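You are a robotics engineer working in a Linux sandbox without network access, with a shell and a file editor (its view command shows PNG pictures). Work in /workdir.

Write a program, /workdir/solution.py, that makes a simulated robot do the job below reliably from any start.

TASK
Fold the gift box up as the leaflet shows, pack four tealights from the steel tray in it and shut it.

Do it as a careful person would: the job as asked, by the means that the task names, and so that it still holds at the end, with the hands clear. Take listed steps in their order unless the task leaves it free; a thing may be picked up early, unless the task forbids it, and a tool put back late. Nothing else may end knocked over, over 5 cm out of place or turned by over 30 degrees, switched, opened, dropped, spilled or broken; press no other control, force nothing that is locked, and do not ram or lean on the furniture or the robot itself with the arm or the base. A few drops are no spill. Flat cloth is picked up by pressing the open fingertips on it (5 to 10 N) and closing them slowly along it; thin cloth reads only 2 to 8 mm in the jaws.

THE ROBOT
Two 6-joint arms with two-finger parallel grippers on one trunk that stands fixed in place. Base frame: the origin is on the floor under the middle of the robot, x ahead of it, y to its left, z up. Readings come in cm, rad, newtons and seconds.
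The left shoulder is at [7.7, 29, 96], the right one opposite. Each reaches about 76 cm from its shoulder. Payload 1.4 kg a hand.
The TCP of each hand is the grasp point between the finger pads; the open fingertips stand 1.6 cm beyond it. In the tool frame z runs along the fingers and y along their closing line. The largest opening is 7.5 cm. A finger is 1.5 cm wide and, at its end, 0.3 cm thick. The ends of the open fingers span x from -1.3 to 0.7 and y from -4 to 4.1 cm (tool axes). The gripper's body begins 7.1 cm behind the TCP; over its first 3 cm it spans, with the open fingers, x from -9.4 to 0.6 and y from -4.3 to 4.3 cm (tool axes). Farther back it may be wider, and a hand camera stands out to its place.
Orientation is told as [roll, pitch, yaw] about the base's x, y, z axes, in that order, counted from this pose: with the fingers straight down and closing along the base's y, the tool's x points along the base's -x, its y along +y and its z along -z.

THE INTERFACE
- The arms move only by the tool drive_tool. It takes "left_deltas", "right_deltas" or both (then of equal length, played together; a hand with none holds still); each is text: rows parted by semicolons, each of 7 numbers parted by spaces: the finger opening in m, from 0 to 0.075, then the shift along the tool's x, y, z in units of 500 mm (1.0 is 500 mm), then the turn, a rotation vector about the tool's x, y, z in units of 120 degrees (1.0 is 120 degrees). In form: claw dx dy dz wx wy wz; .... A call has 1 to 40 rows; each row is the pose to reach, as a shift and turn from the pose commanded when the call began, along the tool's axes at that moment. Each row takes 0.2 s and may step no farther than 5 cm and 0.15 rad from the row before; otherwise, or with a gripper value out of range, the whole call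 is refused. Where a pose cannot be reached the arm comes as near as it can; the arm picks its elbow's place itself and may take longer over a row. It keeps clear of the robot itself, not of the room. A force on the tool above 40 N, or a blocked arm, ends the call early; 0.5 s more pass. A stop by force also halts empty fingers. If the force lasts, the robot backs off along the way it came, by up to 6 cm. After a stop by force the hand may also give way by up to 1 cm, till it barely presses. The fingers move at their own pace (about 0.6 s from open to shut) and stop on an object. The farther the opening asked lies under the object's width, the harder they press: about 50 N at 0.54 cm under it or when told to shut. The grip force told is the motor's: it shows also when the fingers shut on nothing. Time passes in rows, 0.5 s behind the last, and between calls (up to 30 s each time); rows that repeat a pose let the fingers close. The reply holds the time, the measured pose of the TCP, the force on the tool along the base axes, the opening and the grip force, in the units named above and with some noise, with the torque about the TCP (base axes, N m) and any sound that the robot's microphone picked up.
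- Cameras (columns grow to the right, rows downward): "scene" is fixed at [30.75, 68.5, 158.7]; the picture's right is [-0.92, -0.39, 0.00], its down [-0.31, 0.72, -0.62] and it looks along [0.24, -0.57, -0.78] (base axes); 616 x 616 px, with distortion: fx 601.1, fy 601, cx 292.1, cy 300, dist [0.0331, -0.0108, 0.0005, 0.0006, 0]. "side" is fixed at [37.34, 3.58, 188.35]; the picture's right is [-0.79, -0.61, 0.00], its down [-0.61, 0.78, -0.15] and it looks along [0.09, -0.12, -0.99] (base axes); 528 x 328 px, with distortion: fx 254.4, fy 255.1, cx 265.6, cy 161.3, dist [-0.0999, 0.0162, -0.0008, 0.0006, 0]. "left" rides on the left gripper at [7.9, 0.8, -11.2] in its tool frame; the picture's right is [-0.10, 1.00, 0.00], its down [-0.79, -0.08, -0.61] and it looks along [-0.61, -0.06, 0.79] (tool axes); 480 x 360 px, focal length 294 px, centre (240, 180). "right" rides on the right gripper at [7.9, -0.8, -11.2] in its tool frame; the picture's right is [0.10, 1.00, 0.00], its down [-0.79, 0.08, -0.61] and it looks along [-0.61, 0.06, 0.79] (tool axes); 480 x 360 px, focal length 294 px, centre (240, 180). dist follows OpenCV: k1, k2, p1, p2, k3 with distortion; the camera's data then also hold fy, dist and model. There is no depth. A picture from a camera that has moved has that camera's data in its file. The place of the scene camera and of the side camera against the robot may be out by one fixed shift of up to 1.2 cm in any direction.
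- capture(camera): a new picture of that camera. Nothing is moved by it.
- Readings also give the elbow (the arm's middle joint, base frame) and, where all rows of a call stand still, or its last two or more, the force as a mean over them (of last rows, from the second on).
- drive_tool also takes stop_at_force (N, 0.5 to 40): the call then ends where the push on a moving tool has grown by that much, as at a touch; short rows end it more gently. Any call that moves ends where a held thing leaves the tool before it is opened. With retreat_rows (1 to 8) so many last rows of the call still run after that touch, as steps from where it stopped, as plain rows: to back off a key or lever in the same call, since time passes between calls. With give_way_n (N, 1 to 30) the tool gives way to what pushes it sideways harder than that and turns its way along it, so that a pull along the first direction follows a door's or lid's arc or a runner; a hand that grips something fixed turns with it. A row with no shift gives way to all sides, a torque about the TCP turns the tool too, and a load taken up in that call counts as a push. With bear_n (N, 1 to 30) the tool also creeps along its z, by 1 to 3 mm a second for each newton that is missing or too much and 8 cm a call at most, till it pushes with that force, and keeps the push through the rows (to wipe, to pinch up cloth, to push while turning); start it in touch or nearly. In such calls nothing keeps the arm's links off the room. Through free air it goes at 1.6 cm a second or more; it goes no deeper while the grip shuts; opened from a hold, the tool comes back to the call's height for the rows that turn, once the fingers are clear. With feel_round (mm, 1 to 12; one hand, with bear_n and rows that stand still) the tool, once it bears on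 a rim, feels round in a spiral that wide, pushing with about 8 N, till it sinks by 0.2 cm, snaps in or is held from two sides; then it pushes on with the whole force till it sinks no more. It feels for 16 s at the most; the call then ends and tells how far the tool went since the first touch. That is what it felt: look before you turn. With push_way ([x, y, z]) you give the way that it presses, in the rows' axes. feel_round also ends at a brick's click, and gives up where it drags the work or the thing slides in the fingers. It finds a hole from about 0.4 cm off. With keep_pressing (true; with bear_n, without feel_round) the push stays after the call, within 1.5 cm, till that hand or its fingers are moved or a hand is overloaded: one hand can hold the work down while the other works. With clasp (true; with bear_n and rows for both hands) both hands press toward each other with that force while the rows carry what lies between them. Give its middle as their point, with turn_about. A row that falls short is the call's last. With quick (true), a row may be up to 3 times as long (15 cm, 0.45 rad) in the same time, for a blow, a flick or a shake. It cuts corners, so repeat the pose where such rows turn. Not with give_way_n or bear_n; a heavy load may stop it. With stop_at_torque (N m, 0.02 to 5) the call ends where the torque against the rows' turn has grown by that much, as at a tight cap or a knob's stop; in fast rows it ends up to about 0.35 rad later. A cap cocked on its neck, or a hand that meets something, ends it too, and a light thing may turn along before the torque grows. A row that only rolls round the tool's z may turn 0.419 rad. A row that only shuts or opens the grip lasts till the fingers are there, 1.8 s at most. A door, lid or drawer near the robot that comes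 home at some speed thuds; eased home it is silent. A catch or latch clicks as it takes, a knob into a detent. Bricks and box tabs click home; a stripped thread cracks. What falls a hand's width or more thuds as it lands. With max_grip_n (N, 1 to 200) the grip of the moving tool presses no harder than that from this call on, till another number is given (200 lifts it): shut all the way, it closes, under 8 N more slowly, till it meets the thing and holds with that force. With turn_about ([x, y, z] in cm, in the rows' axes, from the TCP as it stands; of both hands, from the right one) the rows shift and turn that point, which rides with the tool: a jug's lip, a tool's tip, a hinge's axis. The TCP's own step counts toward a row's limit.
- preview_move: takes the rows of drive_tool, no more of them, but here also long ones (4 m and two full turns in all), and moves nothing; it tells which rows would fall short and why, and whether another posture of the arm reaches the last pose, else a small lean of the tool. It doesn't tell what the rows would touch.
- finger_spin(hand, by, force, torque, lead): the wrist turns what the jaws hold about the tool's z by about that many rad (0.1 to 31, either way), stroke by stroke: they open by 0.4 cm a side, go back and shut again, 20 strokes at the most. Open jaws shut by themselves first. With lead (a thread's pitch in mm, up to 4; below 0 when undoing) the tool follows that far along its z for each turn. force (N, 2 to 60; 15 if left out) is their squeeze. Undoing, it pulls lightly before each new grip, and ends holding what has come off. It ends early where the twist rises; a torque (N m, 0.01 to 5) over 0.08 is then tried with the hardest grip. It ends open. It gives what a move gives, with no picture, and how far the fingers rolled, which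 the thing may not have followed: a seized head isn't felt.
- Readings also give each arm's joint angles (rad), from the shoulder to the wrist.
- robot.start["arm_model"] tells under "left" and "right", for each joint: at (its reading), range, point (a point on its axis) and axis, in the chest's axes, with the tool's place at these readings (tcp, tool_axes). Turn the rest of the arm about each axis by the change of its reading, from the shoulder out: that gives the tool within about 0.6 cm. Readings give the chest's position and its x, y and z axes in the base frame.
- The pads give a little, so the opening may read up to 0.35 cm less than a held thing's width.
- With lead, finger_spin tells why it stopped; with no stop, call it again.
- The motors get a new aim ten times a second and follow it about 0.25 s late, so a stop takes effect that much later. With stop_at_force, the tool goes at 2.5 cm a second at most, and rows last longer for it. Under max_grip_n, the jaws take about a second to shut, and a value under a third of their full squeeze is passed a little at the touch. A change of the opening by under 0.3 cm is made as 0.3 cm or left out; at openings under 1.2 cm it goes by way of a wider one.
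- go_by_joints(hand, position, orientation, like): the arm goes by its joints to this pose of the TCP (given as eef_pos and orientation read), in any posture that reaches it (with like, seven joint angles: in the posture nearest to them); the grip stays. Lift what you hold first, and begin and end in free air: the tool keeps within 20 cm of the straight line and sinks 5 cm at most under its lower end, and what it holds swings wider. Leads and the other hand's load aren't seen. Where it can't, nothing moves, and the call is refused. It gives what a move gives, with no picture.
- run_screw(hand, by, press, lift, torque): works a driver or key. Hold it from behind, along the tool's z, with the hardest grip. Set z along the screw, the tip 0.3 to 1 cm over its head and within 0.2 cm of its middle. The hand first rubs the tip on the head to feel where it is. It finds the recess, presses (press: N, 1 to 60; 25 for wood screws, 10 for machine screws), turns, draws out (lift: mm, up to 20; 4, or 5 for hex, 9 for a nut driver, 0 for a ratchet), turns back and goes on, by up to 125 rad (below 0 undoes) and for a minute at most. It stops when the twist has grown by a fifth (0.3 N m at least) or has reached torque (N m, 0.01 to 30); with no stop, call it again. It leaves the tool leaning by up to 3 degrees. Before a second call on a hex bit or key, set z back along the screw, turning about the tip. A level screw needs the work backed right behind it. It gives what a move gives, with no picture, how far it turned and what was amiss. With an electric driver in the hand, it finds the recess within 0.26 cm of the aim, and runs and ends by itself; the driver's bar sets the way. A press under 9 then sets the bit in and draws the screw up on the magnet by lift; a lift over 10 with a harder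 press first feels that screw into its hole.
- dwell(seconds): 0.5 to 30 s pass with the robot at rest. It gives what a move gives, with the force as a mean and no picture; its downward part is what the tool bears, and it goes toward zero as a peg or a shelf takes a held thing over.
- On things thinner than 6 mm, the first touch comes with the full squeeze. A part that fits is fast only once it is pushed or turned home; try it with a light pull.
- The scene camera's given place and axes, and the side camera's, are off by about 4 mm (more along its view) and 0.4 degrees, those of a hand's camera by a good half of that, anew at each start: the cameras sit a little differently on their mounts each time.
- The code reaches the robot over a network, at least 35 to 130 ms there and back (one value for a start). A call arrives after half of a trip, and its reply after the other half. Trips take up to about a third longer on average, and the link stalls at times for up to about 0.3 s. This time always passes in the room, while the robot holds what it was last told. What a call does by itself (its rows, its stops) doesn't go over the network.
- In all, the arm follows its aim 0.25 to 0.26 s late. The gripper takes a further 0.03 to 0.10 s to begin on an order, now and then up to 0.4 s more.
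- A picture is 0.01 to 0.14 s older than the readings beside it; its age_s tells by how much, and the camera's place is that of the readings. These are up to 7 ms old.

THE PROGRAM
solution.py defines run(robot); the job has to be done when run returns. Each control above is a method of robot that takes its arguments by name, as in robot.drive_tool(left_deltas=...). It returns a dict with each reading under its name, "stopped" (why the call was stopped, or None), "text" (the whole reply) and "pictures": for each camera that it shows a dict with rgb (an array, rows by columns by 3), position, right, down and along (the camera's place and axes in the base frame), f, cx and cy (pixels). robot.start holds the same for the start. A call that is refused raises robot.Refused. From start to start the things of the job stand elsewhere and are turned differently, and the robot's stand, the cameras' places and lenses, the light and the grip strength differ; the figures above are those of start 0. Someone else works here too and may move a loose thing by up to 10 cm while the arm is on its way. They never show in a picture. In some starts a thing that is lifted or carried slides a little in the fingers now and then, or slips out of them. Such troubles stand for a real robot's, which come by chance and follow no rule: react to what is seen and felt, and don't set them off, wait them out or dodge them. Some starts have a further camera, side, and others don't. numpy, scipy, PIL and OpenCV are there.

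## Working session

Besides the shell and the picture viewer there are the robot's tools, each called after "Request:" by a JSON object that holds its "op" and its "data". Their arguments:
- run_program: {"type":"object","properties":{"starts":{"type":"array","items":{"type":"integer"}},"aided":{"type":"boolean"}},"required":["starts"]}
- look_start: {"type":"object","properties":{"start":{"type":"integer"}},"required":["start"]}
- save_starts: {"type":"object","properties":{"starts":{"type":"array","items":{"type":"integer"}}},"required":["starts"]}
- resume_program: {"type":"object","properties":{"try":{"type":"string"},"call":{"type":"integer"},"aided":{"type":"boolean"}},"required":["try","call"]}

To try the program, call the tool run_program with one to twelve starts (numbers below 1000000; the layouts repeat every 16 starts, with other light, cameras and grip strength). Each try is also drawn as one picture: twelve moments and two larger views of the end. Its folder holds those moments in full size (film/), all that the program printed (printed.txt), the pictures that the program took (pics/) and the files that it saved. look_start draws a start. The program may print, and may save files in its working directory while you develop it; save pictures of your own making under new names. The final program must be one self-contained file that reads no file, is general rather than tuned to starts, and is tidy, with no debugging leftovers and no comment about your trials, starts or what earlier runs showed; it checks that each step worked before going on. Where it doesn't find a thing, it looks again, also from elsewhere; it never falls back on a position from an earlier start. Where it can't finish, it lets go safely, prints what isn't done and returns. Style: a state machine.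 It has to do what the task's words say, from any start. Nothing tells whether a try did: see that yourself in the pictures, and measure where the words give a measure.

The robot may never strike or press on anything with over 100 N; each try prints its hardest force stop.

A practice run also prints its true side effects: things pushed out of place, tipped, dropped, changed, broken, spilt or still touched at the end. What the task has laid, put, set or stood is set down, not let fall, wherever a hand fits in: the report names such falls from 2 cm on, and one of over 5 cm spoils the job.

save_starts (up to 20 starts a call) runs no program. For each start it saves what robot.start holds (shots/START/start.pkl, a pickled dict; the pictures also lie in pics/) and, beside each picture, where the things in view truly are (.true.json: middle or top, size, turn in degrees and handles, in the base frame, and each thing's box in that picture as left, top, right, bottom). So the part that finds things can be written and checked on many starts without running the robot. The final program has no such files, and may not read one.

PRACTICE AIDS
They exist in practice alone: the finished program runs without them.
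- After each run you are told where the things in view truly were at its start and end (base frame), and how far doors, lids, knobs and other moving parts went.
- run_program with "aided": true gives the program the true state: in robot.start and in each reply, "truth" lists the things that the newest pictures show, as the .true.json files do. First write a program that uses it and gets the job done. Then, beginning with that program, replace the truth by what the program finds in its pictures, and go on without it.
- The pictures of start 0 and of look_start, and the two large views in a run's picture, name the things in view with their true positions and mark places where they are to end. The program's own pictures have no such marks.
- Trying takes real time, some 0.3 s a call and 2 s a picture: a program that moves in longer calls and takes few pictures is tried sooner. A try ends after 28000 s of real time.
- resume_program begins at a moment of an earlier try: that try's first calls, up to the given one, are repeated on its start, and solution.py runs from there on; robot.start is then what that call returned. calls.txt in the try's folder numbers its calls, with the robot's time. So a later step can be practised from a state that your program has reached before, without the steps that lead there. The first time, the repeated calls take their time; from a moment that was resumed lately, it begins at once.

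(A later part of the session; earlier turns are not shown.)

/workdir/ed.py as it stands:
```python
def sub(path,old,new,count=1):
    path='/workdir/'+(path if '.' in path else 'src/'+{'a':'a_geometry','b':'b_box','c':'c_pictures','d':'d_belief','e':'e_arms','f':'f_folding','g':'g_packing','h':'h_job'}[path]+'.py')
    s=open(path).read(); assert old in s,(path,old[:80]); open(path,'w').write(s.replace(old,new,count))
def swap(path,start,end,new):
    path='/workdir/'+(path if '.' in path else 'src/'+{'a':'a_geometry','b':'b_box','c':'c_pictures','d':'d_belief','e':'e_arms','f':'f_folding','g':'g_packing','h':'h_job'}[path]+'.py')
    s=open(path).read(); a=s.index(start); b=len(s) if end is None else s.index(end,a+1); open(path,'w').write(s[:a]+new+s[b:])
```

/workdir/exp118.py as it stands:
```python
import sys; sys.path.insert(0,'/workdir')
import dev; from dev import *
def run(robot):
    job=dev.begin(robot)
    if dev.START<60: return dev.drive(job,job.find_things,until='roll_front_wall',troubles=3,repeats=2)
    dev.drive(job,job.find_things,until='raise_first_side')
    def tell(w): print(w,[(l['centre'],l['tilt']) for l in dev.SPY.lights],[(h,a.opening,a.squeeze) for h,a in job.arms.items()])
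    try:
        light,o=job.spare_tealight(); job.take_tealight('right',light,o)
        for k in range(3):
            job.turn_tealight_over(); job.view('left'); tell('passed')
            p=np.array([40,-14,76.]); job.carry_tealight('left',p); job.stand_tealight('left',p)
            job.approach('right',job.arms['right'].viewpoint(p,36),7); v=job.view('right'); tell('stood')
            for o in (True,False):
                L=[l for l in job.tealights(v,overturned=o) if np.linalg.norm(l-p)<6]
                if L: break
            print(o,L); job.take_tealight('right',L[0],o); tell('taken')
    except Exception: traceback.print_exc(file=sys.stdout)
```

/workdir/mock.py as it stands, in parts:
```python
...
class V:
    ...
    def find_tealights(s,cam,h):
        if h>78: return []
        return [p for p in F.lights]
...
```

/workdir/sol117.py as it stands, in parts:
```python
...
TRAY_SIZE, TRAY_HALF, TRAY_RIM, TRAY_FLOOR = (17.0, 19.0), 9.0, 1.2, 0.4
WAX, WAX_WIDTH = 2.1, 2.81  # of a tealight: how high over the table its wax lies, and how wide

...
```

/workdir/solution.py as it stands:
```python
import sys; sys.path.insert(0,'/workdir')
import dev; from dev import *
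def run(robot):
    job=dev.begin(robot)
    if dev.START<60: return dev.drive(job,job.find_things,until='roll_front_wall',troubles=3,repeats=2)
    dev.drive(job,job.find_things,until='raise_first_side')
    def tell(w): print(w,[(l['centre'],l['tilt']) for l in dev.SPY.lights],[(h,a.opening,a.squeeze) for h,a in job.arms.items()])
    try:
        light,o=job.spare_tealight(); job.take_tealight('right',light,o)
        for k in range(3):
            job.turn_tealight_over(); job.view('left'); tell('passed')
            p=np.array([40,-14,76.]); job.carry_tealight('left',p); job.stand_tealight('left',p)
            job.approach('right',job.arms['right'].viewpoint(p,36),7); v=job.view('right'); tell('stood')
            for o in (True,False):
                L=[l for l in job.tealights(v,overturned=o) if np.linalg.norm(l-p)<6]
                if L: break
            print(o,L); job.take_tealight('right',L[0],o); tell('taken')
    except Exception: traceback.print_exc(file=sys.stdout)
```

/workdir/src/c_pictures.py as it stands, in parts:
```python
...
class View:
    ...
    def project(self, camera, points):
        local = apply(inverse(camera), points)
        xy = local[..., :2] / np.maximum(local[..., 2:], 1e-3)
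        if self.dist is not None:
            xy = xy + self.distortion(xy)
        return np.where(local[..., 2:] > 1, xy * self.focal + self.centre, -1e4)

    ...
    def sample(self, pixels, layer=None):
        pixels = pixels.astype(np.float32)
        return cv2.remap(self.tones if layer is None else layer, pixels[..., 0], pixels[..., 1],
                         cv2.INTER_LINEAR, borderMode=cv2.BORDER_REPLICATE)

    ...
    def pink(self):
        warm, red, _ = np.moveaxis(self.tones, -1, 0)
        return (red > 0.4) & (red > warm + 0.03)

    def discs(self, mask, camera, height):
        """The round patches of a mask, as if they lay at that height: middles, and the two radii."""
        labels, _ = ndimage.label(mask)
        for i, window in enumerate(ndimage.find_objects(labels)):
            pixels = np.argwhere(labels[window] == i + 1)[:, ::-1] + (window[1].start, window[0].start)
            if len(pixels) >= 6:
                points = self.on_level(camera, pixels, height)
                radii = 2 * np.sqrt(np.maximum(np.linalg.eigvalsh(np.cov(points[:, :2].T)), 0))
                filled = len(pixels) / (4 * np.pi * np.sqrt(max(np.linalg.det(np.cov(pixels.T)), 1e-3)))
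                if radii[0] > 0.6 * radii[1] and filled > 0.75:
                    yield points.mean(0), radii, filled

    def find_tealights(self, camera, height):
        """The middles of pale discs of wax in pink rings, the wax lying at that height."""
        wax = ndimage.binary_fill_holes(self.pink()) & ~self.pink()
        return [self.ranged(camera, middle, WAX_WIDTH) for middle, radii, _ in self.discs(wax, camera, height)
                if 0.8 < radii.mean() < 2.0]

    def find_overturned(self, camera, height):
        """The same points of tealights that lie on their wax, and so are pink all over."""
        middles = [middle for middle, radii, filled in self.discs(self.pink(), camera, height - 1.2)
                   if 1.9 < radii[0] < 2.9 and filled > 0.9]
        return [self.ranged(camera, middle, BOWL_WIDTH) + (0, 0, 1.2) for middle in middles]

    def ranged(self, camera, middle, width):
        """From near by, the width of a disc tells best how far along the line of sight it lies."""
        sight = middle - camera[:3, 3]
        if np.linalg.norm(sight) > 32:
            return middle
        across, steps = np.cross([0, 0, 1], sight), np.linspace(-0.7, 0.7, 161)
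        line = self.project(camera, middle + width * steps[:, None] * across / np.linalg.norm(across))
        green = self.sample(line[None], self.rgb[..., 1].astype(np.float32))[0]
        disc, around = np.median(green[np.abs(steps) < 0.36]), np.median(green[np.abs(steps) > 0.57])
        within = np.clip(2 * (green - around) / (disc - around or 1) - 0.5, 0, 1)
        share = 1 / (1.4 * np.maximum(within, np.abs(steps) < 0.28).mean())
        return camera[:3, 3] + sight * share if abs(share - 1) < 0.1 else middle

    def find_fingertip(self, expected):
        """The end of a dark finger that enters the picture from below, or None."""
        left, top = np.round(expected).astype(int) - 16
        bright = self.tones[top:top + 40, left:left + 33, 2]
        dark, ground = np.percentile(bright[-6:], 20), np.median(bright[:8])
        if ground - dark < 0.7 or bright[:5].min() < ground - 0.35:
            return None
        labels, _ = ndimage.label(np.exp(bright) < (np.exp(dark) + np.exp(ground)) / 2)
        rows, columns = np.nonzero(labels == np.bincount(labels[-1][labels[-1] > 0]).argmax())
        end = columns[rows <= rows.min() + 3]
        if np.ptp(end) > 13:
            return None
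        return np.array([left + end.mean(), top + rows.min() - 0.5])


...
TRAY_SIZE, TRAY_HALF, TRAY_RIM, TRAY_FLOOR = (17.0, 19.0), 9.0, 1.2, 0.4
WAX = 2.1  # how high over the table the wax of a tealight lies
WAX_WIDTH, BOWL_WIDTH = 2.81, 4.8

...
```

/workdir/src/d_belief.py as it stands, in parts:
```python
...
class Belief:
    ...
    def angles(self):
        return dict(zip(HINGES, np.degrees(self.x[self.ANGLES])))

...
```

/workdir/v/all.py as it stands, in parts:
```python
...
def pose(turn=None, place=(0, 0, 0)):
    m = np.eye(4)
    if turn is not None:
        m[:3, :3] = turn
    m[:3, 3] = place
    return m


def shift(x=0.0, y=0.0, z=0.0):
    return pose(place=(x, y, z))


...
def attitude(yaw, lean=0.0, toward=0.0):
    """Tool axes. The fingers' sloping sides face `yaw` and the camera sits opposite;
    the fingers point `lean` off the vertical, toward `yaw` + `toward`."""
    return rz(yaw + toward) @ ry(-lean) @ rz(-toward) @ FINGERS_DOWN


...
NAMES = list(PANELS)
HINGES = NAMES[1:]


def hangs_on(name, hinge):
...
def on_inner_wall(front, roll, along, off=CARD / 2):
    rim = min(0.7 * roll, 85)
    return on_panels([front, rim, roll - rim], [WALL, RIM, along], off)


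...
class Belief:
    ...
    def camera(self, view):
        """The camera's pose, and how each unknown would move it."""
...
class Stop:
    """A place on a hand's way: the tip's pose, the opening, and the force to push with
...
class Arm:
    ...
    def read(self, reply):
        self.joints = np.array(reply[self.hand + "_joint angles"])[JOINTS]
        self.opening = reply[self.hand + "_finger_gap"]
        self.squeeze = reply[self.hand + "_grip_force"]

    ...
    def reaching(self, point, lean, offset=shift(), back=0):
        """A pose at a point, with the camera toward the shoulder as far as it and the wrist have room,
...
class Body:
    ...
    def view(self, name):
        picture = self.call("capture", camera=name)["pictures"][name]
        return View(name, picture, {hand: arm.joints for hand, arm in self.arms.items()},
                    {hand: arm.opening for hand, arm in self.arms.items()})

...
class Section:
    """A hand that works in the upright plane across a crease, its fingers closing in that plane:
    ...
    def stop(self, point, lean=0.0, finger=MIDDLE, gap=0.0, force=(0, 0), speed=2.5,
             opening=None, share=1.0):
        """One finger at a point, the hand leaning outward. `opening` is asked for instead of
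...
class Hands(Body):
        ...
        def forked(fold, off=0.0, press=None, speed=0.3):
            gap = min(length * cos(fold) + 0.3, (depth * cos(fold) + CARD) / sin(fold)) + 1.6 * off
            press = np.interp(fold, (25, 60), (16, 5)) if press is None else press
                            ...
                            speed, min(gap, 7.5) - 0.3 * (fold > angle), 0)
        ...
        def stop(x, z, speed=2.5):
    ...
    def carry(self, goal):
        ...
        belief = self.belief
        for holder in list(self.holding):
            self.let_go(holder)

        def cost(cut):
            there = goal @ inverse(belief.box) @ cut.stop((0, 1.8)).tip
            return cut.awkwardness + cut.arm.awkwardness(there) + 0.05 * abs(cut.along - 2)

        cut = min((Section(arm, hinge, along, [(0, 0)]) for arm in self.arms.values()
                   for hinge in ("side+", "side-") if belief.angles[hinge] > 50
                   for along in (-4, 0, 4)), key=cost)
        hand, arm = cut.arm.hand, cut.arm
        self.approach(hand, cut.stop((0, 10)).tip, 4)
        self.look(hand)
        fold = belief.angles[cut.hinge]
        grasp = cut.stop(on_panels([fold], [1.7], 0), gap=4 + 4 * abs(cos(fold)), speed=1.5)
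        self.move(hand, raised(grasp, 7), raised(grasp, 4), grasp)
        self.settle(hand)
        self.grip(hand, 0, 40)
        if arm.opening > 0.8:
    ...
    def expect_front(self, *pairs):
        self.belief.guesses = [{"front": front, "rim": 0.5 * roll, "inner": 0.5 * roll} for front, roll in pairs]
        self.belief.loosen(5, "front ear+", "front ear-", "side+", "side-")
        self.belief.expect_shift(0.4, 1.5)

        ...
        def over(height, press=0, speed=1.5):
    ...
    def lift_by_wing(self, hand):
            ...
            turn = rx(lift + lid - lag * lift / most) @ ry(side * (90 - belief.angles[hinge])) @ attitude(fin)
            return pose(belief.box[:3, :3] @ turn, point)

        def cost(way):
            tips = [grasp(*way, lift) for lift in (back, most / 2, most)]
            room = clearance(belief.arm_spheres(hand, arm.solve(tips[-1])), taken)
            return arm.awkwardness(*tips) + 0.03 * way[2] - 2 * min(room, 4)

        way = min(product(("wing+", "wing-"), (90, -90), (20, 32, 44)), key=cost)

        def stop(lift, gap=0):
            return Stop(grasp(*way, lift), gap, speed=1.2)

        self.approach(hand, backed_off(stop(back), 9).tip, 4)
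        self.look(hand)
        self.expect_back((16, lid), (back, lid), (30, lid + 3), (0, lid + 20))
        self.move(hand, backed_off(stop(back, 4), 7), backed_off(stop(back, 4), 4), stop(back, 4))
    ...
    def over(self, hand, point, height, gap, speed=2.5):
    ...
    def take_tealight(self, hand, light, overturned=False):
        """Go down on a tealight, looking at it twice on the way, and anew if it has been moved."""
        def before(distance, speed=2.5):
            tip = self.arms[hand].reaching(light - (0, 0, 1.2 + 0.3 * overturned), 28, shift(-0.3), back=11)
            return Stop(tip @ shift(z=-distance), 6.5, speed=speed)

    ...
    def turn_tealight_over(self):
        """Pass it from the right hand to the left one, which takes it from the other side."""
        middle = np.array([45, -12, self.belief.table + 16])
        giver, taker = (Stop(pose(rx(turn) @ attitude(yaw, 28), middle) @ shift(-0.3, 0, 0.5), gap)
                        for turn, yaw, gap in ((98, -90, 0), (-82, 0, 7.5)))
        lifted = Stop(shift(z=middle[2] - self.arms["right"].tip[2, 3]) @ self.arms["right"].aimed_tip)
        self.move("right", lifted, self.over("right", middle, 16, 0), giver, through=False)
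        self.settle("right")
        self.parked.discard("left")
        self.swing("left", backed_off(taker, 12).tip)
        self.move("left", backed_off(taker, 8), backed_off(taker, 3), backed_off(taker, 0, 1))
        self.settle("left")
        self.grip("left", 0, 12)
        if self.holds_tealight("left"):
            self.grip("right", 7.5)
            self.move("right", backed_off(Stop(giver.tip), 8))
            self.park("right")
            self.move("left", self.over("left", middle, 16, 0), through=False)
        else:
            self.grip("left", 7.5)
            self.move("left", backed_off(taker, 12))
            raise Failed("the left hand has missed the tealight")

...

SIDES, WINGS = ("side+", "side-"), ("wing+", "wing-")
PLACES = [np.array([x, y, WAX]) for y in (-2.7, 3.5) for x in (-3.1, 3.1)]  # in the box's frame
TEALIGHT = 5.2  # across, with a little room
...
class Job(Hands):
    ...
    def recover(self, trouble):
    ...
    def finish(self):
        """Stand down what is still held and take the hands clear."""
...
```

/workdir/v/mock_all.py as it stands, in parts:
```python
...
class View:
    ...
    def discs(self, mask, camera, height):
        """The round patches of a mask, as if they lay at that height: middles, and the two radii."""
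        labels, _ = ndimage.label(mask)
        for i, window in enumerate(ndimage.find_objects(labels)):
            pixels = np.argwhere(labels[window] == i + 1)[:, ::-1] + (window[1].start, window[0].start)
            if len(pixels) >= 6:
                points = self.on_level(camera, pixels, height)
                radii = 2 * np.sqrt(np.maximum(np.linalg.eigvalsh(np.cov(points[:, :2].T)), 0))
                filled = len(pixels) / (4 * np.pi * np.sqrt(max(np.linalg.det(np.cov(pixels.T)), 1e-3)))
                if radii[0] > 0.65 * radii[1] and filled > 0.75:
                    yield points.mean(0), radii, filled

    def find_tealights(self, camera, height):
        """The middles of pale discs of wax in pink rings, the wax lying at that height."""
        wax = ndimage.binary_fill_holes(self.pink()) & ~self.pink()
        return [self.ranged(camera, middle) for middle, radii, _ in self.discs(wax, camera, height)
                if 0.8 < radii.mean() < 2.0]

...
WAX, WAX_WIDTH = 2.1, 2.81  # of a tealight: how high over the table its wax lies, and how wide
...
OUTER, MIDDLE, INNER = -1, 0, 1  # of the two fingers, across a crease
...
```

```bash
cd /workdir && python - <<'E'
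from ed import *
swap('c','    def find_overturned(','    def find_fingertip(','''    def find_overturned(self, camera, height):
        """The same points of tealights that lie on their wax, and so are pink all over."""
        return [middle + (0, 0, 1.1) for middle, radii, filled in self.discs(self.pink(), camera, height - 1.1)
                if 1.9 < radii[0] < 2.9 and filled > 0.9]

    def ranged(self, camera, middle):
        """From near by, the width of a disc of wax tells best how far along the line of sight it lies."""
        sight = middle - camera[:3, 3]
        if np.linalg.norm(sight) > 32:
            return middle
        across, steps = np.cross([0, 0, 1], sight), np.linspace(-2, 2, 161)
        line = self.project(camera, middle + steps[:, None] * across / np.linalg.norm(across))
        green = self.sample(line[None], self.rgb[..., 1].astype(np.float32))[0]
        wax, ring = np.median(green[np.abs(steps) < 1]), np.median(green[np.abs(steps) > 1.6])
        pale = np.clip(2 * (green - ring) / max(wax - ring, 1) - 0.5, 0, 1)
        share = WAX_WIDTH / (np.maximum(pale, np.abs(steps) < 0.8).sum() * 0.025)
        return camera[:3, 3] + sight * share if abs(share - 1) < 0.1 else middle

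''')
sub('c','self.ranged(camera, middle, WAX_WIDTH) for','self.ranged(camera, middle) for')
sub('c','WAX = 2.1  # how high over the table the wax of a tealight lies\nWAX_WIDTH, BOWL_WIDTH = 2.81, 4.8','WAX, WAX_WIDTH = 2.1, 2.81  # of a tealight: how high over the table its wax lies, and how wide')
sub('c','if radii[0] > 0.6 * radii[1] and filled > 0.75:','if radii[0] > 0.65 * radii[1] and filled > 0.75:')
sub('g','''        def before(distance, speed=2.5):
            tip = self.arms[hand].reaching(light - (0, 0, 1.2 + 0.3 * overturned), 28, shift(-0.3), back=11)''','''        depth = 2.3 if overturned else 1.2  # down to its widest part

        def before(distance, speed=2.5):
            tip = self.arms[hand].reaching(light - (0, 0, depth), 28, shift(-0.3), back=11)''')
swap('g','        giver, taker = (','        lifted = Stop','''        giver, taker = (Stop(pose(rx(turn), middle) @ pose(attitude(yaw, 28), (0, 0, -depth)) @ shift(-0.3), gap)
                        for turn, yaw, depth, gap in ((98, -90, 0, 0), (-82, 0, 1.9, 7.5)))
''')
sub('exp118.py',"p=np.array([40,-14,76.])","p=np.array([44,-16,76.])")
E
cp exp118.py solution.py; python -c "import dev"
```

```text
(no output)
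```

Request:
{"op": "run_program", "data": {"starts": [60,61,65], "aided": true}}

```text
start 60: the program ran to its end; ended at 45 s after 39 calls; force stops 0; side effects: gift tray was pushed out of place; tealight was let fall 2 cm into its place; picture: runs/119_start60/film.png
truly, at the start (base frame, cm): gift box middle [49.8, 35.0, 74.1], turned -169.0 degrees; tealight middle [51.5, -17.9, 75.4], turned -92.0 degrees; gift box inside top [49.9, 34.8, 74.3], turned -169.0 degrees; tealight middle [58.7, -14.0, 75.4], turned -112.0 degrees; tealight middle [47.3, -10.0, 75.4], turned -132.0 degrees; tealight middle [54.5, -6.1, 75.4], turned -152.0 degrees; gift box right back ear middle [41.6, 22.2, 74.1], turned to 0.0 degrees (shut 90.0, open 0.0); gift box right side middle [39.5, 33.0, 74.1], turned to 0.0 degrees (shut 90.0, open 0.0); gift box right lid wing middle [44.7, 11.6, 74.1], turned to 0.0 degrees (shut 90.0, open 0.0); gift box back wall middle [52.0, 24.1, 74.1], turned to -0.0 degrees (shut 90.0, open 0.0); gift box right front ear middle [37.3, 44.0, 74.1], turned to -0.0 degrees (shut 90.0, open 0.0); steel tray middle [53.0, -12.0, 74.6], turned 28.0 degrees; gift box lid middle [54.0, 13.8, 74.1], turned to 0.0 degrees (shut 90.0, open 0.0); gift box lid flap middle [55.9, 3.9, 74.1], turned to 0.0 degrees (shut 90.0, open 0.0); gift box front wall middle [47.7, 45.9, 74.1], turned to -0.0 degrees (shut 90.0, open 0.0); gift box wall top middle [47.2, 48.6, 74.1], turned to -0.0 degrees (shut 90.0, open 0.0)
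truly, at the end (base frame, cm): gift box middle [49.8, 35.0, 74.1], turned -169.0 degrees; tealight middle [42.0, -35.8, 75.4], turned -155.0 degrees; gift box inside top [49.9, 34.8, 74.3], turned -169.0 degrees; tealight middle [48.8, -44.7, 75.4], turned -140.0 degrees; tealight middle [48.8, -35.6, 75.4], turned -180.0 degrees; tealight middle [40.6, -44.7, 75.4], turned -120.0 degrees; steel tray middle [44.7, -40.1, 74.6], turned 0.0 degrees; gift box right front ear middle [37.3, 44.0, 74.1], turned to -0.0 degrees (shut 90.0, open 0.0); gift box right side middle [39.5, 33.0, 74.1], turned to 0.0 degrees (shut 90.0, open 0.0); gift box front wall middle [47.7, 45.9, 74.1], turned to -0.0 degrees (shut 90.0, open 0.0); gift box wall top middle [47.2, 48.6, 74.1], turned to -0.0 degrees (shut 90.0, open 0.0); gift box inner wall middle [46.7, 51.2, 74.1], turned to 0.0 degrees (shut 90.0, open 0.0); gift box right back ear middle [41.6, 22.2, 74.1], turned to 0.0 degrees (shut 90.0, open 0.0); leaflet middle [48.0, -54.4, 125.3], turned -180.0 degrees; gift box back wall middle [52.0, 24.1, 74.1], turned to -0.0 degrees (shut 90.0, open 0.0); gift box left front ear middle [58.1, 48.1, 74.1], turned to -0.0 degrees (shut 90.0, open 0.0)
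truly, parts that move: gift box right back ear turns from 90 (shut) to 0 (open) degrees: 0 at the start, 0 to 0 on the way, 0 at the end; gift box right side turns from 90 (shut) to 0 (open) degrees: 0 at the start, 0 to 0 on the way, 0 at the end; gift box right lid wing turns from 90 (shut) to 0 (open) degrees: 0 at the start, 0 to 0 on the way, 0 at the end; gift box back wall turns from 90 (shut) to 0 (open) degrees: -0 at the start, -0 to -0 on the way, -0 at the end; gift box right front ear turns from 90 (shut) to 0 (open) degrees: -0 at the start, -0 to -0 on the way, -0 at the end; gift box lid turns from 90 (shut) to 0 (open) degrees: 0 at the start, 0 to 0 on the way, 0 at the end; gift box lid flap turns from 90 (shut) to 0 (open) degrees: 0 at the start, 0 to 0 on the way, 0 at the end; gift box front wall turns from 90 (shut) to 0 (open) degrees: -0 at the start, -0 to -0 on the way, -0 at the end

start 61: the program ran to its end; ended at 171 s after 128 calls; force stops 0; side effects: gift tray was pushed out of place; gift lamp is still touched; picture: runs/119_start61/film.png
truly, at the start (base frame, cm): gift box middle [47.4, 37.1, 74.1], turned 19.0 degrees; tealight middle [54.9, -5.4, 75.4], turned 42.0 degrees; gift box inside top [47.4, 37.3, 74.3], turned 19.0 degrees; tealight middle [44.3, -11.3, 75.4], turned -18.0 degrees; tealight middle [47.1, -2.8, 75.4], turned 22.0 degrees; tealight middle [52.1, -13.9, 75.4], turned 2.0 degrees; gift box left front ear middle [41.1, 23.0, 74.1], turned to -0.0 degrees (shut 90.0, open 0.0); gift box left side middle [37.4, 33.7, 74.1], turned to 0.0 degrees (shut 90.0, open 0.0); gift box front wall middle [51.0, 26.6, 74.1], turned to -0.0 degrees (shut 90.0, open 0.0); gift box wall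 top middle [51.9, 24.0, 74.1], turned to -0.0 degrees (shut 90.0, open 0.0); gift box inner wall middle [52.8, 21.5, 74.1], turned to 0.0 degrees (shut 90.0, open 0.0); gift box left back ear middle [33.9, 44.1, 74.1], turned to 0.0 degrees (shut 90.0, open 0.0); gift box back wall middle [43.8, 47.6, 74.1], turned to -0.0 degrees (shut 90.0, open 0.0); gift box right front ear middle [61.1, 29.9, 74.1], turned to -0.0 degrees (shut 90.0, open 0.0); gift box right side middle [57.4, 40.5, 74.1], turned to 0.0 degrees (shut 90.0, open 0.0); gift box left lid wing middle [31.3, 54.8, 74.1], turned to 0.0 degrees (shut 90.0, open 0.0)
truly, at the end (base frame, cm): gift box middle [47.4, 37.1, 74.1], turned 19.0 degrees; tealight middle [44.3, -15.9, 75.0], turned -7.0 degrees; gift box inside top [47.4, 37.3, 74.3], turned 19.0 degrees; tealight middle [40.6, -43.4, 75.4], turned -1.0 degrees; tealight middle [48.7, -43.4, 75.4], turned 20.0 degrees; tealight middle [48.8, -34.4, 75.4], turned 59.0 degrees; steel tray middle [44.6, -38.9, 74.6], turned 180.0 degrees; gift box left back ear middle [33.9, 44.1, 74.1], turned to 0.0 degrees (shut 90.0, open 0.0); gift box left side middle [37.4, 33.7, 74.1], turned to 0.0 degrees (shut 90.0, open 0.0); gift box left lid wing middle [31.3, 54.8, 74.1], turned to 0.0 degrees (shut 90.0, open 0.0); gift box back wall middle [43.8, 47.6, 74.1], turned to -0.0 degrees (shut 90.0, open 0.0); gift box lid middle [40.4, 57.5, 74.1], turned to 0.0 degrees (shut 90.0, open 0.0); gift box left front ear middle [41.1, 23.0, 74.1], turned to -0.0 degrees (shut 90.0, open 0.0); gift box right back ear middle [53.8, 50.9, 74.1], turned to 0.0 degrees (shut 90.0, open 0.0); gift box lid flap middle [37.2, 67.1, 74.1], turned to 0.0 degrees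 (shut 90.0, open 0.0); gift box front wall middle [51.0, 26.6, 74.1], turned to -0.0 degrees (shut 90.0, open 0.0)
truly, parts that move: gift box left front ear turns from 90 (shut) to 0 (open) degrees: -0 at the start, -0 to -0 on the way, -0 at the end; gift box left side turns from 90 (shut) to 0 (open) degrees: 0 at the start, 0 to 0 on the way, 0 at the end; gift box front wall turns from 90 (shut) to 0 (open) degrees: -0 at the start, -0 to -0 on the way, -0 at the end; gift box wall top turns from 90 (shut) to 0 (open) degrees: -0 at the start, -0 to -0 on the way, -0 at the end; gift box inner wall turns from 90 (shut) to 0 (open) degrees: 0 at the start, 0 to 0 on the way, 0 at the end; gift box left back ear turns from 90 (shut) to 0 (open) degrees: 0 at the start, 0 to 0 on the way, 0 at the end; gift box back wall turns from 90 (shut) to 0 (open) degrees: -0 at the start, -0 to -0 on the way, -0 at the end; gift box right front ear turns from 90 (shut) to 0 (open) degrees: -0 at the start, -0 to -0 on the way, -0 at the end

start 65: the program ran to its end; ended at 171 s after 129 calls; force stops 0; side effects: gift tray was pushed out of place; gift lamp is still touched; picture: runs/119_start65/film.png
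truly, at the start (base frame, cm): gift box middle [45.3, 37.7, 74.1], turned 176.0 degrees; tealight middle [41.4, -8.0, 75.4], turned -127.0 degrees; gift box inside top [45.3, 37.5, 74.3], turned 176.0 degrees; tealight middle [48.6, -13.4, 75.4], turned -87.0 degrees; tealight middle [36.5, -14.6, 75.4], turned -107.0 degrees; tealight middle [43.7, -20.0, 75.4], turned -67.0 degrees; gift box right lid wing middle [34.3, 16.4, 74.1], turned to 0.0 degrees (shut 90.0, open 0.0); steel tray middle [42.6, -14.0, 74.6], turned 53.0 degrees; gift box lid middle [43.9, 16.1, 74.1], turned to 0.0 degrees (shut 90.0, open 0.0); gift box right back ear middle [34.1, 27.4, 74.1], turned to 0.0 degrees (shut 90.0, open 0.0); gift box lid flap middle [43.2, 6.0, 74.1], turned to 0.0 degrees (shut 90.0, open 0.0); gift box back wall middle [44.6, 26.6, 74.1], turned to -0.0 degrees (shut 90.0, open 0.0); gift box left lid wing middle [53.4, 15.1, 74.1], turned to 0.0 degrees (shut 90.0, open 0.0); gift box right side middle [34.8, 38.4, 74.1], turned to 0.0 degrees (shut 90.0, open 0.0); gift box left back ear middle [55.1, 26.0, 74.1], turned to 0.0 degrees (shut 90.0, open 0.0); gift box left side middle [55.9, 36.9, 74.1], turned to 0.0 degrees (shut 90.0, open 0.0)
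truly, at the end (base frame, cm): gift box middle [45.3, 37.7, 74.1], turned 176.0 degrees; tealight middle [43.3, -15.2, 75.0], turned 120.0 degrees; gift box inside top [45.3, 37.5, 74.3], turned 176.0 degrees; tealight middle [48.1, -36.1, 75.4], turned -51.0 degrees; tealight middle [39.0, -44.3, 75.4], turned -70.0 degrees; tealight middle [48.0, -44.3, 75.4], turned -31.0 degrees; gift box lid flap middle [43.2, 6.0, 74.1], turned to 0.0 degrees (shut 90.0, open 0.0); steel tray middle [43.5, -40.2, 74.6], turned 90.0 degrees; gift box right side middle [34.8, 38.4, 74.1], turned to 0.0 degrees (shut 90.0, open 0.0); gift box right front ear middle [35.5, 49.6, 74.1], turned to -0.0 degrees (shut 90.0, open 0.0); gift box right back ear middle [34.1, 27.4, 74.1], turned to 0.0 degrees (shut 90.0, open 0.0); gift box front wall middle [46.1, 48.7, 74.1], turned to -0.0 degrees (shut 90.0, open 0.0); gift box wall top middle [46.2, 51.4, 74.1], turned to -0.0 degrees (shut 90.0, open 0.0); gift box inner wall middle [46.4, 54.1, 74.1], turned to 0.0 degrees (shut 90.0, open 0.0); gift box lid middle [43.9, 16.1, 74.1], turned to 0.0 degrees (shut 90.0, open 0.0); gift box back wall middle [44.6, 26.6, 74.1], turned to -0.0 degrees (shut 90.0, open 0.0)
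truly, parts that move: gift box right lid wing turns from 90 (shut) to 0 (open) degrees: 0 at the start, 0 to 0 on the way, 0 at the end; gift box lid turns from 90 (shut) to 0 (open) degrees: 0 at the start, 0 to 0 on the way, 0 at the end; gift box right back ear turns from 90 (shut) to 0 (open) degrees: 0 at the start, 0 to 0 on the way, 0 at the end; gift box lid flap turns from 90 (shut) to 0 (open) degrees: 0 at the start, 0 to 0 on the way, 0 at the end; gift box back wall turns from 90 (shut) to 0 (open) degrees: -0 at the start, -0 to -0 on the way, -0 at the end; gift box left lid wing turns from 90 (shut) to 0 (open) degrees: 0 at the start, 0 to 0 on the way, 0 at the end; gift box right side turns from 90 (shut) to 0 (open) degrees: 0 at the start, 0 to 0 on the way, 0 at the end; gift box left back ear turns from 90 (shut) to 0 (open) degrees: 0 at the start, 0 to 0 on the way, 0 at the end
```

```bash
cd /workdir; for s in 60 61 65; do echo "-- $s"; sed -n '/spare_t/,$p' runs/119_start$s/log.txt | grep -v '^  File\|^    \|lights' | sed -E 's/\(\[[-0-9., ]*75\.4\], 0\),? ?//g' | cut -c1-150; done
```

```text
-- 60
   [39] turn_tealight_over !! ['stopped in row 6 (right hand): the held thing left the tool']
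Traceback (most recent call last):
dev.Stopped: stopped in row 6 (right hand): the held thing left the tool; the commanded pose is now the measured one
-- 61
passed [([44.8, -11.7, 90.7], 178), ] [('left', 4.79, 13.0), ('right', 7.48, 0.1)]
stood [([43.7, -15.3, 75.0], 180), ] [('left', 6.19, 0.2), ('right', 7.0, 0.0)]
True [array([ 43.21, -15.6 ,  76.05])]
taken [([43.7, -15.0, 75.0], 180), ] [('left', 6.19, 0.0), ('right', 4.73, 11.5)]
passed [([44.7, -11.6, 90.4], 4), ] [('left', 4.79, 13.6), ('right', 7.51, 0.1)]
stood [([43.6, -15.4, 75.0], 0), ] [('left', 6.19, 0.0), ('right', 7.0, 0.0)]
False [array([ 43.14, -15.79,  76.05])]
taken [([43.5, -15.3, 75.0], 0), ] [('left', 6.19, 0.1), ('right', 4.76, 9.9)]
passed [([44.9, -11.9, 91.1], 179), ] [('left', 4.79, 13.7), ('right', 7.48, 0.0)]
stood [([44.3, -16.1, 75.0], 180), ] [('left', 6.19, 0.1), ('right', 6.97, 0.1)]
True [array([ 43.77, -16.41,  76.05])]
taken [([44.3, -15.9, 75.0], 180), ] [('left', 6.19, 0.1), ('right', 4.76, 11.5)]
-- 65
passed [([45.0, -12.3, 92.1], 175), ] [('left', 4.77, 14.1), ('right', 7.5, 0.0)]
stood [([43.5, -15.4, 76.1], 177), ] [('left', 6.15, 0.1), ('right', 6.99, 0.2)]
True [array([ 43.27, -15.03,  76.23])]
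taken [([43.5, -15.1, 75.0], 180), ] [('left', 6.15, 0.0), ('right', 4.71, 12.4)]
passed [([44.6, -12.1, 90.8], 28), ] [('left', 4.68, 14.4), ('right', 7.5, 0.0)]
stood [([42.9, -15.7, 75.0], 0), ] [('left', 6.18, 0.1), ('right', 6.99, 0.0)]
False [array([ 42.73, -15.45,  76.23])]
taken [([42.8, -15.6, 75.0], 0), ] [('left', 6.18, 0.1), ('right', 4.77, 9.8)]
passed [([44.6, -12.1, 91.2], 179), ] [('left', 4.74, 11.7), ('right', 7.47, 0.1)]
stood [([43.3, -15.5, 75.0], 180), ] [('left', 6.24, 0.0), ('right', 6.96, 0.1)]
True [array([ 43.03, -15.24,  76.23])]
taken [([43.3, -15.2, 75.0], 180), ] [('left', 6.24, 0.0), ('right', 4.68, 15.1)]
```

```bash
cd /workdir && python - <<'E'
from ed import *
sub('f','''        cut = min((Section(arm, hinge, along, [(0, 0)]) for arm in self.arms.values()
                   for hinge in ("side+", "side-") if belief.angles[hinge] > 50
                   for along in (-4, 0, 4)), key=cost)
''','''        standing = [hinge for hinge in SIDES if belief.angles[hinge] > 50] or [max(SIDES, key=belief.angles.get)]
        cut = min((Section(arm, hinge, along, [(0, 0)])
                   for arm, hinge, along in product(self.arms.values(), standing, (-4, 0, 4))), key=cost)
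''')
sub('h','SIDES, WINGS = ("side+", "side-"), ("wing+", "wing-")\n','')
sub('b','HINGES = NAMES[1:]\n','HINGES = NAMES[1:]\nSIDES, WINGS = ("side+", "side-"), ("wing+", "wing-")\n')
sub('g','product(("wing+", "wing-"), (90, -90)','product(WINGS, (90, -90)')
sub('f','"front ear+", "front ear-", "side+", "side-")','"front ear+", "front ear-", *SIDES)')
swap('h','def run(robot):',None,'''def run(robot):
    job = Job(robot)
    state, trouble, visits, troubles = job.find_things, None, Counter(), Counter()
    while state is not None:
        name = state.__name__.replace("_", " ")
        visits[name] += 1
        if visits[name] > VISITS or troubles[name] > TROUBLES:
            print(f"Not done: {name} and what follows ({trouble or 'it does not hold'}).")
            job.finish()
            return
        try:
            if trouble is not None:
                job.recover(trouble)
            state, trouble = state(), None
        except (Failed, robot.Refused, np.linalg.LinAlgError) as error:
            print(f"Trouble in {name}: {error}")
            trouble = error
            troubles[name] += 1
''')
E
cat src/*.py > solution.py; awk 'length>112{print FILENAME":"FNR": "length}' src/*.py | tr '\n' ' '; echo; python - <<'E'
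import re,ast
s=open('/workdir/solution.py').read(); t=ast.parse(s)
names=set()
for n in ast.walk(t):
    if isinstance(n,(ast.FunctionDef,ast.ClassDef)): names.add(n.name)
    if isinstance(n,ast.Name) and isinstance(n.ctx,ast.Store): names.add(n.id)
    if isinstance(n,ast.Attribute) and isinstance(n.ctx,ast.Store): names.add(n.attr)
print([n for n in names if len(re.findall(r'\b'+n+r'\b',s))<2])
for f in ast.walk(t):
    if isinstance(f,ast.FunctionDef):
        st={n.id for n in ast.walk(f) if isinstance(n,ast.Name) and isinstance(n.ctx,ast.Store)}|{a.arg for a in f.args.args}
        ld={n.id for n in ast.walk(f) if isinstance(n,ast.Name) and isinstance(n.ctx,ast.Load)}
        if st-ld-{'_','self'}: print(f.name,st-ld-{'_','self'})
E
sed -n 14,42p src/d_belief.py; awk 'length>116{print FILENAME":"FNR": "$0}' src/*.py | cut -c1-175
```

```text
src/c_pictures.py:148: 116 src/c_pictures.py:258: 116 src/c_pictures.py:263: 121 src/d_belief.py:308: 113 src/e_arms.py:319: 117 src/f_folding.py:141: 115 src/f_folding.py:147: 118 src/f_folding.py:150: 114 src/f_folding.py:259: 113 src/f_folding.py:377: 114 src/f_folding.py:386: 113 src/f_folding.py:412: 115 src/f_folding.py:425: 128 src/f_folding.py:461: 116 src/g_packing.py:57: 113 src/g_packing.py:245: 113 src/h_job.py:126: 114 src/h_job.py:152: 119 src/h_job.py:235: 115 
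['run']
def behind(centres, radii, origin, points):
    """Which points are hidden from `origin` by one of the spheres."""
    sight, hidden = points - origin, np.zeros(points.shape[:-1], bool)
    for centre, radius in zip(centres - origin, radii):
        share = np.clip((sight @ centre) / (sight ** 2).sum(-1), 0, 1)
        hidden |= ((sight * share[..., None] - centre) ** 2).sum(-1) < radius ** 2
    return hidden


class Belief:
    """An iterated Kalman filter over the box's place, its creases, the table's height,
    and the errors of the joint readings and of the cameras' mounts."""

    PLACE, TABLE, ANGLES = slice(0, 3), 3, slice(4, 18)
    JITTERS = slice(18, 24), slice(60, 66)  # of the hand, in each of two pictures
    OFFSETS = {"left": slice(24, 30), "right": slice(30, 36)}
    SHIFTS = {"left": slice(66, 69), "right": slice(69, 72)}
    MOUNTS = {"left": slice(36, 42), "right": slice(42, 48),
              "scene": slice(48, 54), "side": slice(54, 60)}
    JITTER_SPREAD = [0.25] * 3 + [0.013] * 3

    def __init__(self, chains):
        self.chains = chains
        self.guesses = [{}]  # sets of angles that the last deed may have left, the likeliest first
        self.edge = 0.0  # the x from which on there is sure to be table
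        self.x = np.zeros(72)
        self.x[:4] = WORKSPACE[0], WORKSPACE[1], 0, WORKSPACE[2]
        spread = np.full(72, 0.002)
        spread[self.PLACE], spread[self.TABLE] = [2, 2, 0.05], 2.0
src/c_pictures.py:263:     inside, outline, around = (stencil([corners * (np.array(TRAY_SIZE) / 2 + grown)], 16) for grown in (-1.1, -0.1, 0.9))
src/e_arms.py:319:         stops = {lean: self.stop((3.3 * side, 8.5), -side * lean, gap=7.5 * (side == INNER)) for lean in (0, 12, 24)}
src/f_folding.py:147:                   forked(angle, 0.2, 8), forked(angle), *[forked(fold) for fold in folds if fold < 40], max_grip_n=45)
src/f_folding.py:425:         return cut.stop(on_inner_wall(front, roll, np.interp(front + roll, (84, 104), (3.4, 2.7))), lean, OUTER, 7.5, push, 1.5)
src/h_job.py:152:         lights = [light for view in views for light in view.find_tealights(belief.camera(view)[0], belief.table + WAX)]
```

```bash
cd /workdir && python - <<'E'
from ed import *
sub('c','''/ 2 + grown)], 16) for grown in (-1.1, -0.1, 0.9))''','''/ 2 + grown)], 16)
                               for grown in (-1.1, -0.1, 0.9))''')
sub('e','''gap=7.5 * (side == INNER)) for lean in (0, 12, 24)}''','''gap=7.5 * (side == INNER))
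                 for lean in (0, 12, 24)}''')
sub('f','''forked(angle), *[forked(fold) for fold in folds if fold < 40], max_grip_n=45)''','''forked(angle), *[forked(fold) for fold in folds if fold < 40],
                  max_grip_n=45)''')
sub('f','''        return cut.stop(on_inner_wall(front, roll, np.interp(front + roll, (84, 104), (3.4, 2.7))), lean, OUTER, 7.5, push, 1.5)''','''        along = np.interp(front + roll, (84, 104), (3.4, 2.7))
        return cut.stop(on_inner_wall(front, roll, along), lean, OUTER, 7.5, push, 1.5)''')
sub('h','''        lights = [light for view in views for light in view.find_tealights(belief.camera(view)[0], belief.table + WAX)]''','''        lights = [light for view in views
                  for light in view.find_tealights(belief.camera(view)[0], belief.table + WAX)]''')
E
cat src/*.py > solution.py; cp solution.py sol120.py; python -c "import solution" && sed -n 60,110p mock.py | grep -n "pack\|states\|run(" | head
```

```text
46:    t=time.time(); run(F)
```

Request:
{"op": "run_program", "data": {"starts": [62,63,64,66,67,68,69,70,71,72,73,74]}}

```text
start 62: the program ran to its end; ended at 854 s after 596 calls; force stops 3, the hardest at 153 N; side effects: gift tray was pushed out of place; picture: runs/120_start62/film.png
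truly, at the start (base frame, cm): gift box middle [46.1, 42.2, 74.1], turned 170.0 degrees; tealight middle [47.8, -9.2, 75.4], turned 147.0 degrees; gift box inside top [46.1, 42.1, 74.3], turned 170.0 degrees; tealight middle [36.0, -12.3, 75.4], turned -153.0 degrees; tealight middle [42.8, -16.8, 75.4], turned -173.0 degrees; tealight middle [40.9, -4.8, 75.4], turned 167.0 degrees; gift box right lid wing middle [33.0, 22.2, 74.1], turned to 0.0 degrees (shut 90.0, open 0.0); gift box lid middle [42.5, 20.9, 74.1], turned to 0.0 degrees (shut 90.0, open 0.0); gift box right back ear middle [33.9, 33.1, 74.1], turned to 0.0 degrees (shut 90.0, open 0.0); gift box lid flap middle [40.8, 11.0, 74.1], turned to 0.0 degrees (shut 90.0, open 0.0); gift box back wall middle [44.3, 31.3, 74.1], turned to -0.0 degrees (shut 90.0, open 0.0); gift box left lid wing middle [51.9, 19.0, 74.1], turned to 0.0 degrees (shut 90.0, open 0.0); gift box right side middle [35.7, 44.0, 74.1], turned to 0.0 degrees (shut 90.0, open 0.0); gift box left back ear middle [54.7, 29.6, 74.1], turned to 0.0 degrees (shut 90.0, open 0.0); steel tray middle [41.9, -10.8, 74.6], turned -33.0 degrees; gift box left side middle [56.6, 40.4, 74.1], turned to 0.0 degrees (shut 90.0, open 0.0)
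truly, at the end (base frame, cm): gift box middle [40.9, 5.5, 74.1], turned -179.0 degrees; tealight middle [46.1, -40.7, 75.4], turned 178.0 degrees; gift box inside top [40.9, 5.4, 74.3], turned -179.0 degrees; tealight middle [37.5, -49.4, 75.4], turned -122.0 degrees; tealight middle [45.8, -49.8, 75.4], turned -141.0 degrees; tealight middle [37.9, -40.4, 75.4], turned -162.0 degrees; gift box lid flap middle [41.5, -26.2, 74.1], turned to -0.0 degrees (shut 90.0, open 0.0); steel tray middle [41.8, -46.0, 74.6], turned -2.0 degrees; gift box right lid wing middle [31.8, -16.6, 74.2], turned to 0.1 degrees (shut 90.0, open 0.0); gift box inner wall middle [40.6, 20.3, 78.1], turned to -1.4 degrees (shut 90.0, open 0.0); gift box lid middle [41.3, -16.1, 74.2], turned to -0.0 degrees (shut 90.0, open 0.0); gift box wall top middle [40.6, 19.0, 75.7], turned to 47.6 degrees (shut 90.0, open 0.0); gift box right back ear middle [32.4, -5.6, 76.5], turned to -10.0 degrees (shut 90.0, open 0.0); gift box left lid wing middle [50.9, -16.2, 74.2], turned to 0.1 degrees (shut 90.0, open 0.0); gift box right front ear middle [35.4, 13.8, 76.7], turned to 88.9 degrees (shut 90.0, open 0.0); gift box front wall middle [40.6, 16.5, 74.8], turned to 15.0 degrees (shut 90.0, open 0.0)
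truly, parts that move: gift box right lid wing turns from 90 (shut) to 0 (open) degrees: 0 at the start, 0 to 0.1 on the way, 0.1 at the end; gift box lid turns from 90 (shut) to 0 (open) degrees: 0 at the start, 0 to 0.1 on the way, -0 at the end; gift box right back ear turns from 90 (shut) to 0 (open) degrees: 0 at the start, -26.1 to 0 on the way, -10 at the end; gift box lid flap turns from 90 (shut) to 0 (open) degrees: 0 at the start, 0 to 0 on the way, -0 at the end; gift box back wall turns from 90 (shut) to 0 (open) degrees: -0 at the start, -0.5 to 0.3 on the way, 0 at the end; gift box left lid wing turns from 90 (shut) to 0 (open) degrees: 0 at the start, 0 to 0.1 on the way, 0.1 at the end; gift box right side turns from 90 (shut) to 0 (open) degrees: 0 at the start, 0 to 147.2 on the way, 87.8 at the end; gift box left back ear turns from 90 (shut) to 0 (open) degrees: 0 at the start, -56.4 to 0.2 on the way, -26.1 at the end
Trouble in roll front wall: the box is not where it was
Trouble in roll front wall: the box is not where it was
Trouble in roll front wall: the box is not where it was
Trouble in roll front wall: the box is not where it was
Trouble in roll front wall: the box is not where it was
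Trouble in roll front wall: the box is not where it was
Trouble in roll front wall: the box is not where it was
Trouble in roll front wall: the box is not where it was
Trouble in roll front wall: the box is not where it was
Not done: roll front wall and what follows (the box is not where it was).

start 63: the program ran to its end; ended at 976 s after 624 calls; force stops 0; side effects: none; picture: runs/120_start63/film.png
truly, at the start (base frame, cm): gift box middle [51.3, 37.2, 74.1], turned 162.0 degrees; tealight middle [48.0, -10.8, 75.4], turned 39.0 degrees; gift box inside top [51.2, 37.0, 74.3], turned 162.0 degrees; tealight middle [56.2, -10.9, 75.4], turned 59.0 degrees; tealight middle [56.1, -19.9, 75.4], turned 19.0 degrees; tealight middle [47.9, -19.8, 75.4], turned -1.0 degrees; gift box right lid wing middle [35.5, 19.2, 74.1], turned to 0.0 degrees (shut 90.0, open 0.0); gift box right back ear middle [37.9, 29.9, 74.1], turned to 0.0 degrees (shut 90.0, open 0.0); gift box lid middle [44.7, 16.6, 74.1], turned to 0.0 degrees (shut 90.0, open 0.0); gift box lid flap middle [41.6, 7.0, 74.1], turned to 0.0 degrees (shut 90.0, open 0.0); gift box back wall middle [47.9, 26.7, 74.1], turned to -0.0 degrees (shut 90.0, open 0.0); gift box left lid wing middle [53.7, 13.4, 74.1], turned to 0.0 degrees (shut 90.0, open 0.0); gift box right side middle [41.2, 40.4, 74.1], turned to 0.0 degrees (shut 90.0, open 0.0); gift box left back ear middle [57.9, 23.5, 74.1], turned to 0.0 degrees (shut 90.0, open 0.0); steel tray middle [52.1, -15.3, 74.6], turned 179.0 degrees; gift box left side middle [61.3, 34.0, 74.1], turned to 0.0 degrees (shut 90.0, open 0.0)
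truly, at the end (base frame, cm): gift box middle [40.5, 9.2, 74.1], turned -179.0 degrees; tealight middle [43.1, 11.4, 75.3], turned 94.0 degrees; gift box inside top [40.5, 9.0, 74.3], turned -179.0 degrees; tealight middle [37.7, 6.0, 75.3], turned 125.0 degrees; tealight middle [37.3, 12.4, 75.3], turned 119.0 degrees; tealight middle [43.8, 5.1, 75.3], turned 149.0 degrees; leaflet middle [48.0, -54.4, 125.3], turned -180.0 degrees; gift box wall top middle [40.3, 17.5, 79.0], turned to 80.0 degrees (shut 90.0, open 0.0); gift box right front ear middle [35.1, 17.4, 76.6], turned to 89.6 degrees (shut 90.0, open 0.0); gift box front wall middle [40.3, 17.9, 76.6], turned to 89.5 degrees (shut 90.0, open 0.0); gift box inner wall middle [40.3, 17.2, 76.7], turned to 99.3 degrees (shut 90.0, open 0.0); gift box lid flap middle [40.3, 16.7, 76.3], turned to 84.7 degrees (shut 90.0, open 0.0); gift box left front ear middle [45.5, 17.6, 76.5], turned to 89.6 degrees (shut 90.0, open 0.0); steel tray middle [51.3, -15.1, 74.6], turned 180.0 degrees; gift box right side middle [32.3, 9.0, 76.6], turned to 89.7 degrees (shut 90.0, open 0.0); gift box right lid wing middle [32.9, 8.6, 76.7], turned to 93.6 degrees (shut 90.0, open 0.0)
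truly, parts that move: gift box right lid wing turns from 90 (shut) to 0 (open) degrees: 0 at the start, 0 to 161.7 on the way, 93.6 at the end; gift box right back ear turns from 90 (shut) to 0 (open) degrees: 0 at the start, -34.7 to 144.8 on the way, 89.4 at the end; gift box lid turns from 90 (shut) to 0 (open) degrees: 0 at the start, -3.2 to 94.8 on the way, 94.8 at the end; gift box lid flap turns from 90 (shut) to 0 (open) degrees: 0 at the start, 0 to 107.7 on the way, 84.7 at the end; gift box back wall turns from 90 (shut) to 0 (open) degrees: -0 at the start, -0.9 to 90.5 on the way, 87.5 at the end; gift box left lid wing turns from 90 (shut) to 0 (open) degrees: 0 at the start, 0 to 165.8 on the way, 96.6 at the end; gift box right side turns from 90 (shut) to 0 (open) degrees: 0 at the start, 0 to 149.9 on the way, 89.7 at the end; gift box left back ear turns from 90 (shut) to 0 (open) degrees: 0 at the start, -68.9 to 171.1 on the way, 89.5 at the end

start 64: the program ran to its end; ended at 1053 s after 679 calls; force stops 1, the hardest at 40 N; side effects: none; picture: runs/120_start64/film.png
truly, at the start (base frame, cm): gift box middle [52.7, 27.2, 74.1], turned -170.0 degrees; tealight middle [52.4, -17.1, 75.4], turned 69.0 degrees; gift box inside top [52.8, 27.1, 74.3], turned -170.0 degrees; tealight middle [53.8, -26.0, 75.4], turned 29.0 degrees; tealight middle [44.3, -18.4, 75.4], turned 49.0 degrees; tealight middle [45.7, -27.3, 75.4], turned 9.0 degrees; gift box right back ear middle [44.4, 14.5, 74.1], turned to 0.0 degrees (shut 90.0, open 0.0); gift box right lid wing middle [47.3, 3.9, 74.1], turned to 0.0 degrees (shut 90.0, open 0.0); gift box right side middle [42.3, 25.3, 74.1], turned to 0.0 degrees (shut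 90.0, open 0.0); gift box back wall middle [54.7, 16.3, 74.1], turned to -0.0 degrees (shut 90.0, open 0.0); gift box lid middle [56.6, 6.0, 74.1], turned to 0.0 degrees (shut 90.0, open 0.0); gift box right front ear middle [40.3, 36.4, 74.1], turned to -0.0 degrees (shut 90.0, open 0.0); leaflet middle [48.0, -64.4, 125.3], turned -180.0 degrees; gift box lid flap middle [58.5, -4.0, 74.1], turned to 0.0 degrees (shut 90.0, open 0.0); gift box front wall middle [50.7, 38.1, 74.1], turned to -0.0 degrees (shut 90.0, open 0.0); gift box left back ear middle [65.1, 18.3, 74.1], turned to 0.0 degrees (shut 90.0, open 0.0)
truly, at the end (base frame, cm): gift box middle [41.2, 9.6, 74.1], turned 178.0 degrees; tealight middle [43.8, 11.7, 75.3], turned 103.0 degrees; gift box inside top [41.2, 9.4, 74.3], turned 178.0 degrees; tealight middle [38.1, 6.8, 75.3], turned 116.0 degrees; tealight middle [44.2, 6.0, 75.3], turned 105.0 degrees; tealight middle [38.0, 13.8, 75.3], turned 150.0 degrees; steel tray middle [48.3, -22.9, 74.6], turned -170.0 degrees; gift box wall top middle [41.5, 17.9, 79.0], turned to 82.8 degrees (shut 90.0, open 0.0); gift box front wall middle [41.5, 18.3, 76.6], turned to 89.5 degrees (shut 90.0, open 0.0); gift box inner wall middle [41.5, 17.6, 76.7], turned to 97.7 degrees (shut 90.0, open 0.0); gift box lid flap middle [41.5, 17.2, 76.5], turned to 83.7 degrees (shut 90.0, open 0.0); leaflet middle [48.0, -64.4, 125.3], turned -180.0 degrees; gift box right side middle [33.0, 9.9, 76.6], turned to 89.6 degrees (shut 90.0, open 0.0); gift box right lid wing middle [33.6, 9.5, 76.8], turned to 95.6 degrees (shut 90.0, open 0.0); gift box lid middle [41.1, 8.9, 78.7], turned to 94.4 degrees (shut 90.0, open 0.0); gift box right back ear middle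 [35.4, 1.5, 76.6], turned to 89.4 degrees (shut 90.0, open 0.0)
truly, parts that move: gift box right back ear turns from 90 (shut) to 0 (open) degrees: 0 at the start, -31.9 to 147.2 on the way, 89.4 at the end; gift box right lid wing turns from 90 (shut) to 0 (open) degrees: 0 at the start, -0.1 to 166.6 on the way, 95.6 at the end; gift box right side turns from 90 (shut) to 0 (open) degrees: 0 at the start, 0 to 149.2 on the way, 89.6 at the end; gift box back wall turns from 90 (shut) to 0 (open) degrees: -0 at the start, -0.4 to 90.5 on the way, 87.5 at the end; gift box lid turns from 90 (shut) to 0 (open) degrees: 0 at the start, -4 to 94.4 on the way, 94.4 at the end; gift box right front ear turns from 90 (shut) to 0 (open) degrees: -0 at the start, -31.3 to 153.1 on the way, 89.6 at the end; gift box lid flap turns from 90 (shut) to 0 (open) degrees: 0 at the start, 0 to 108.1 on the way, 83.7 at the end; gift box front wall turns from 90 (shut) to 0 (open) degrees: -0 at the start, -0 to 90.8 on the way, 89.5 at the end
Trouble in pack tealight: stopped in row 7 (right hand): the held thing left the tool; the commanded pose is now the measured one
Trouble in pack tealight: the box is not where it was

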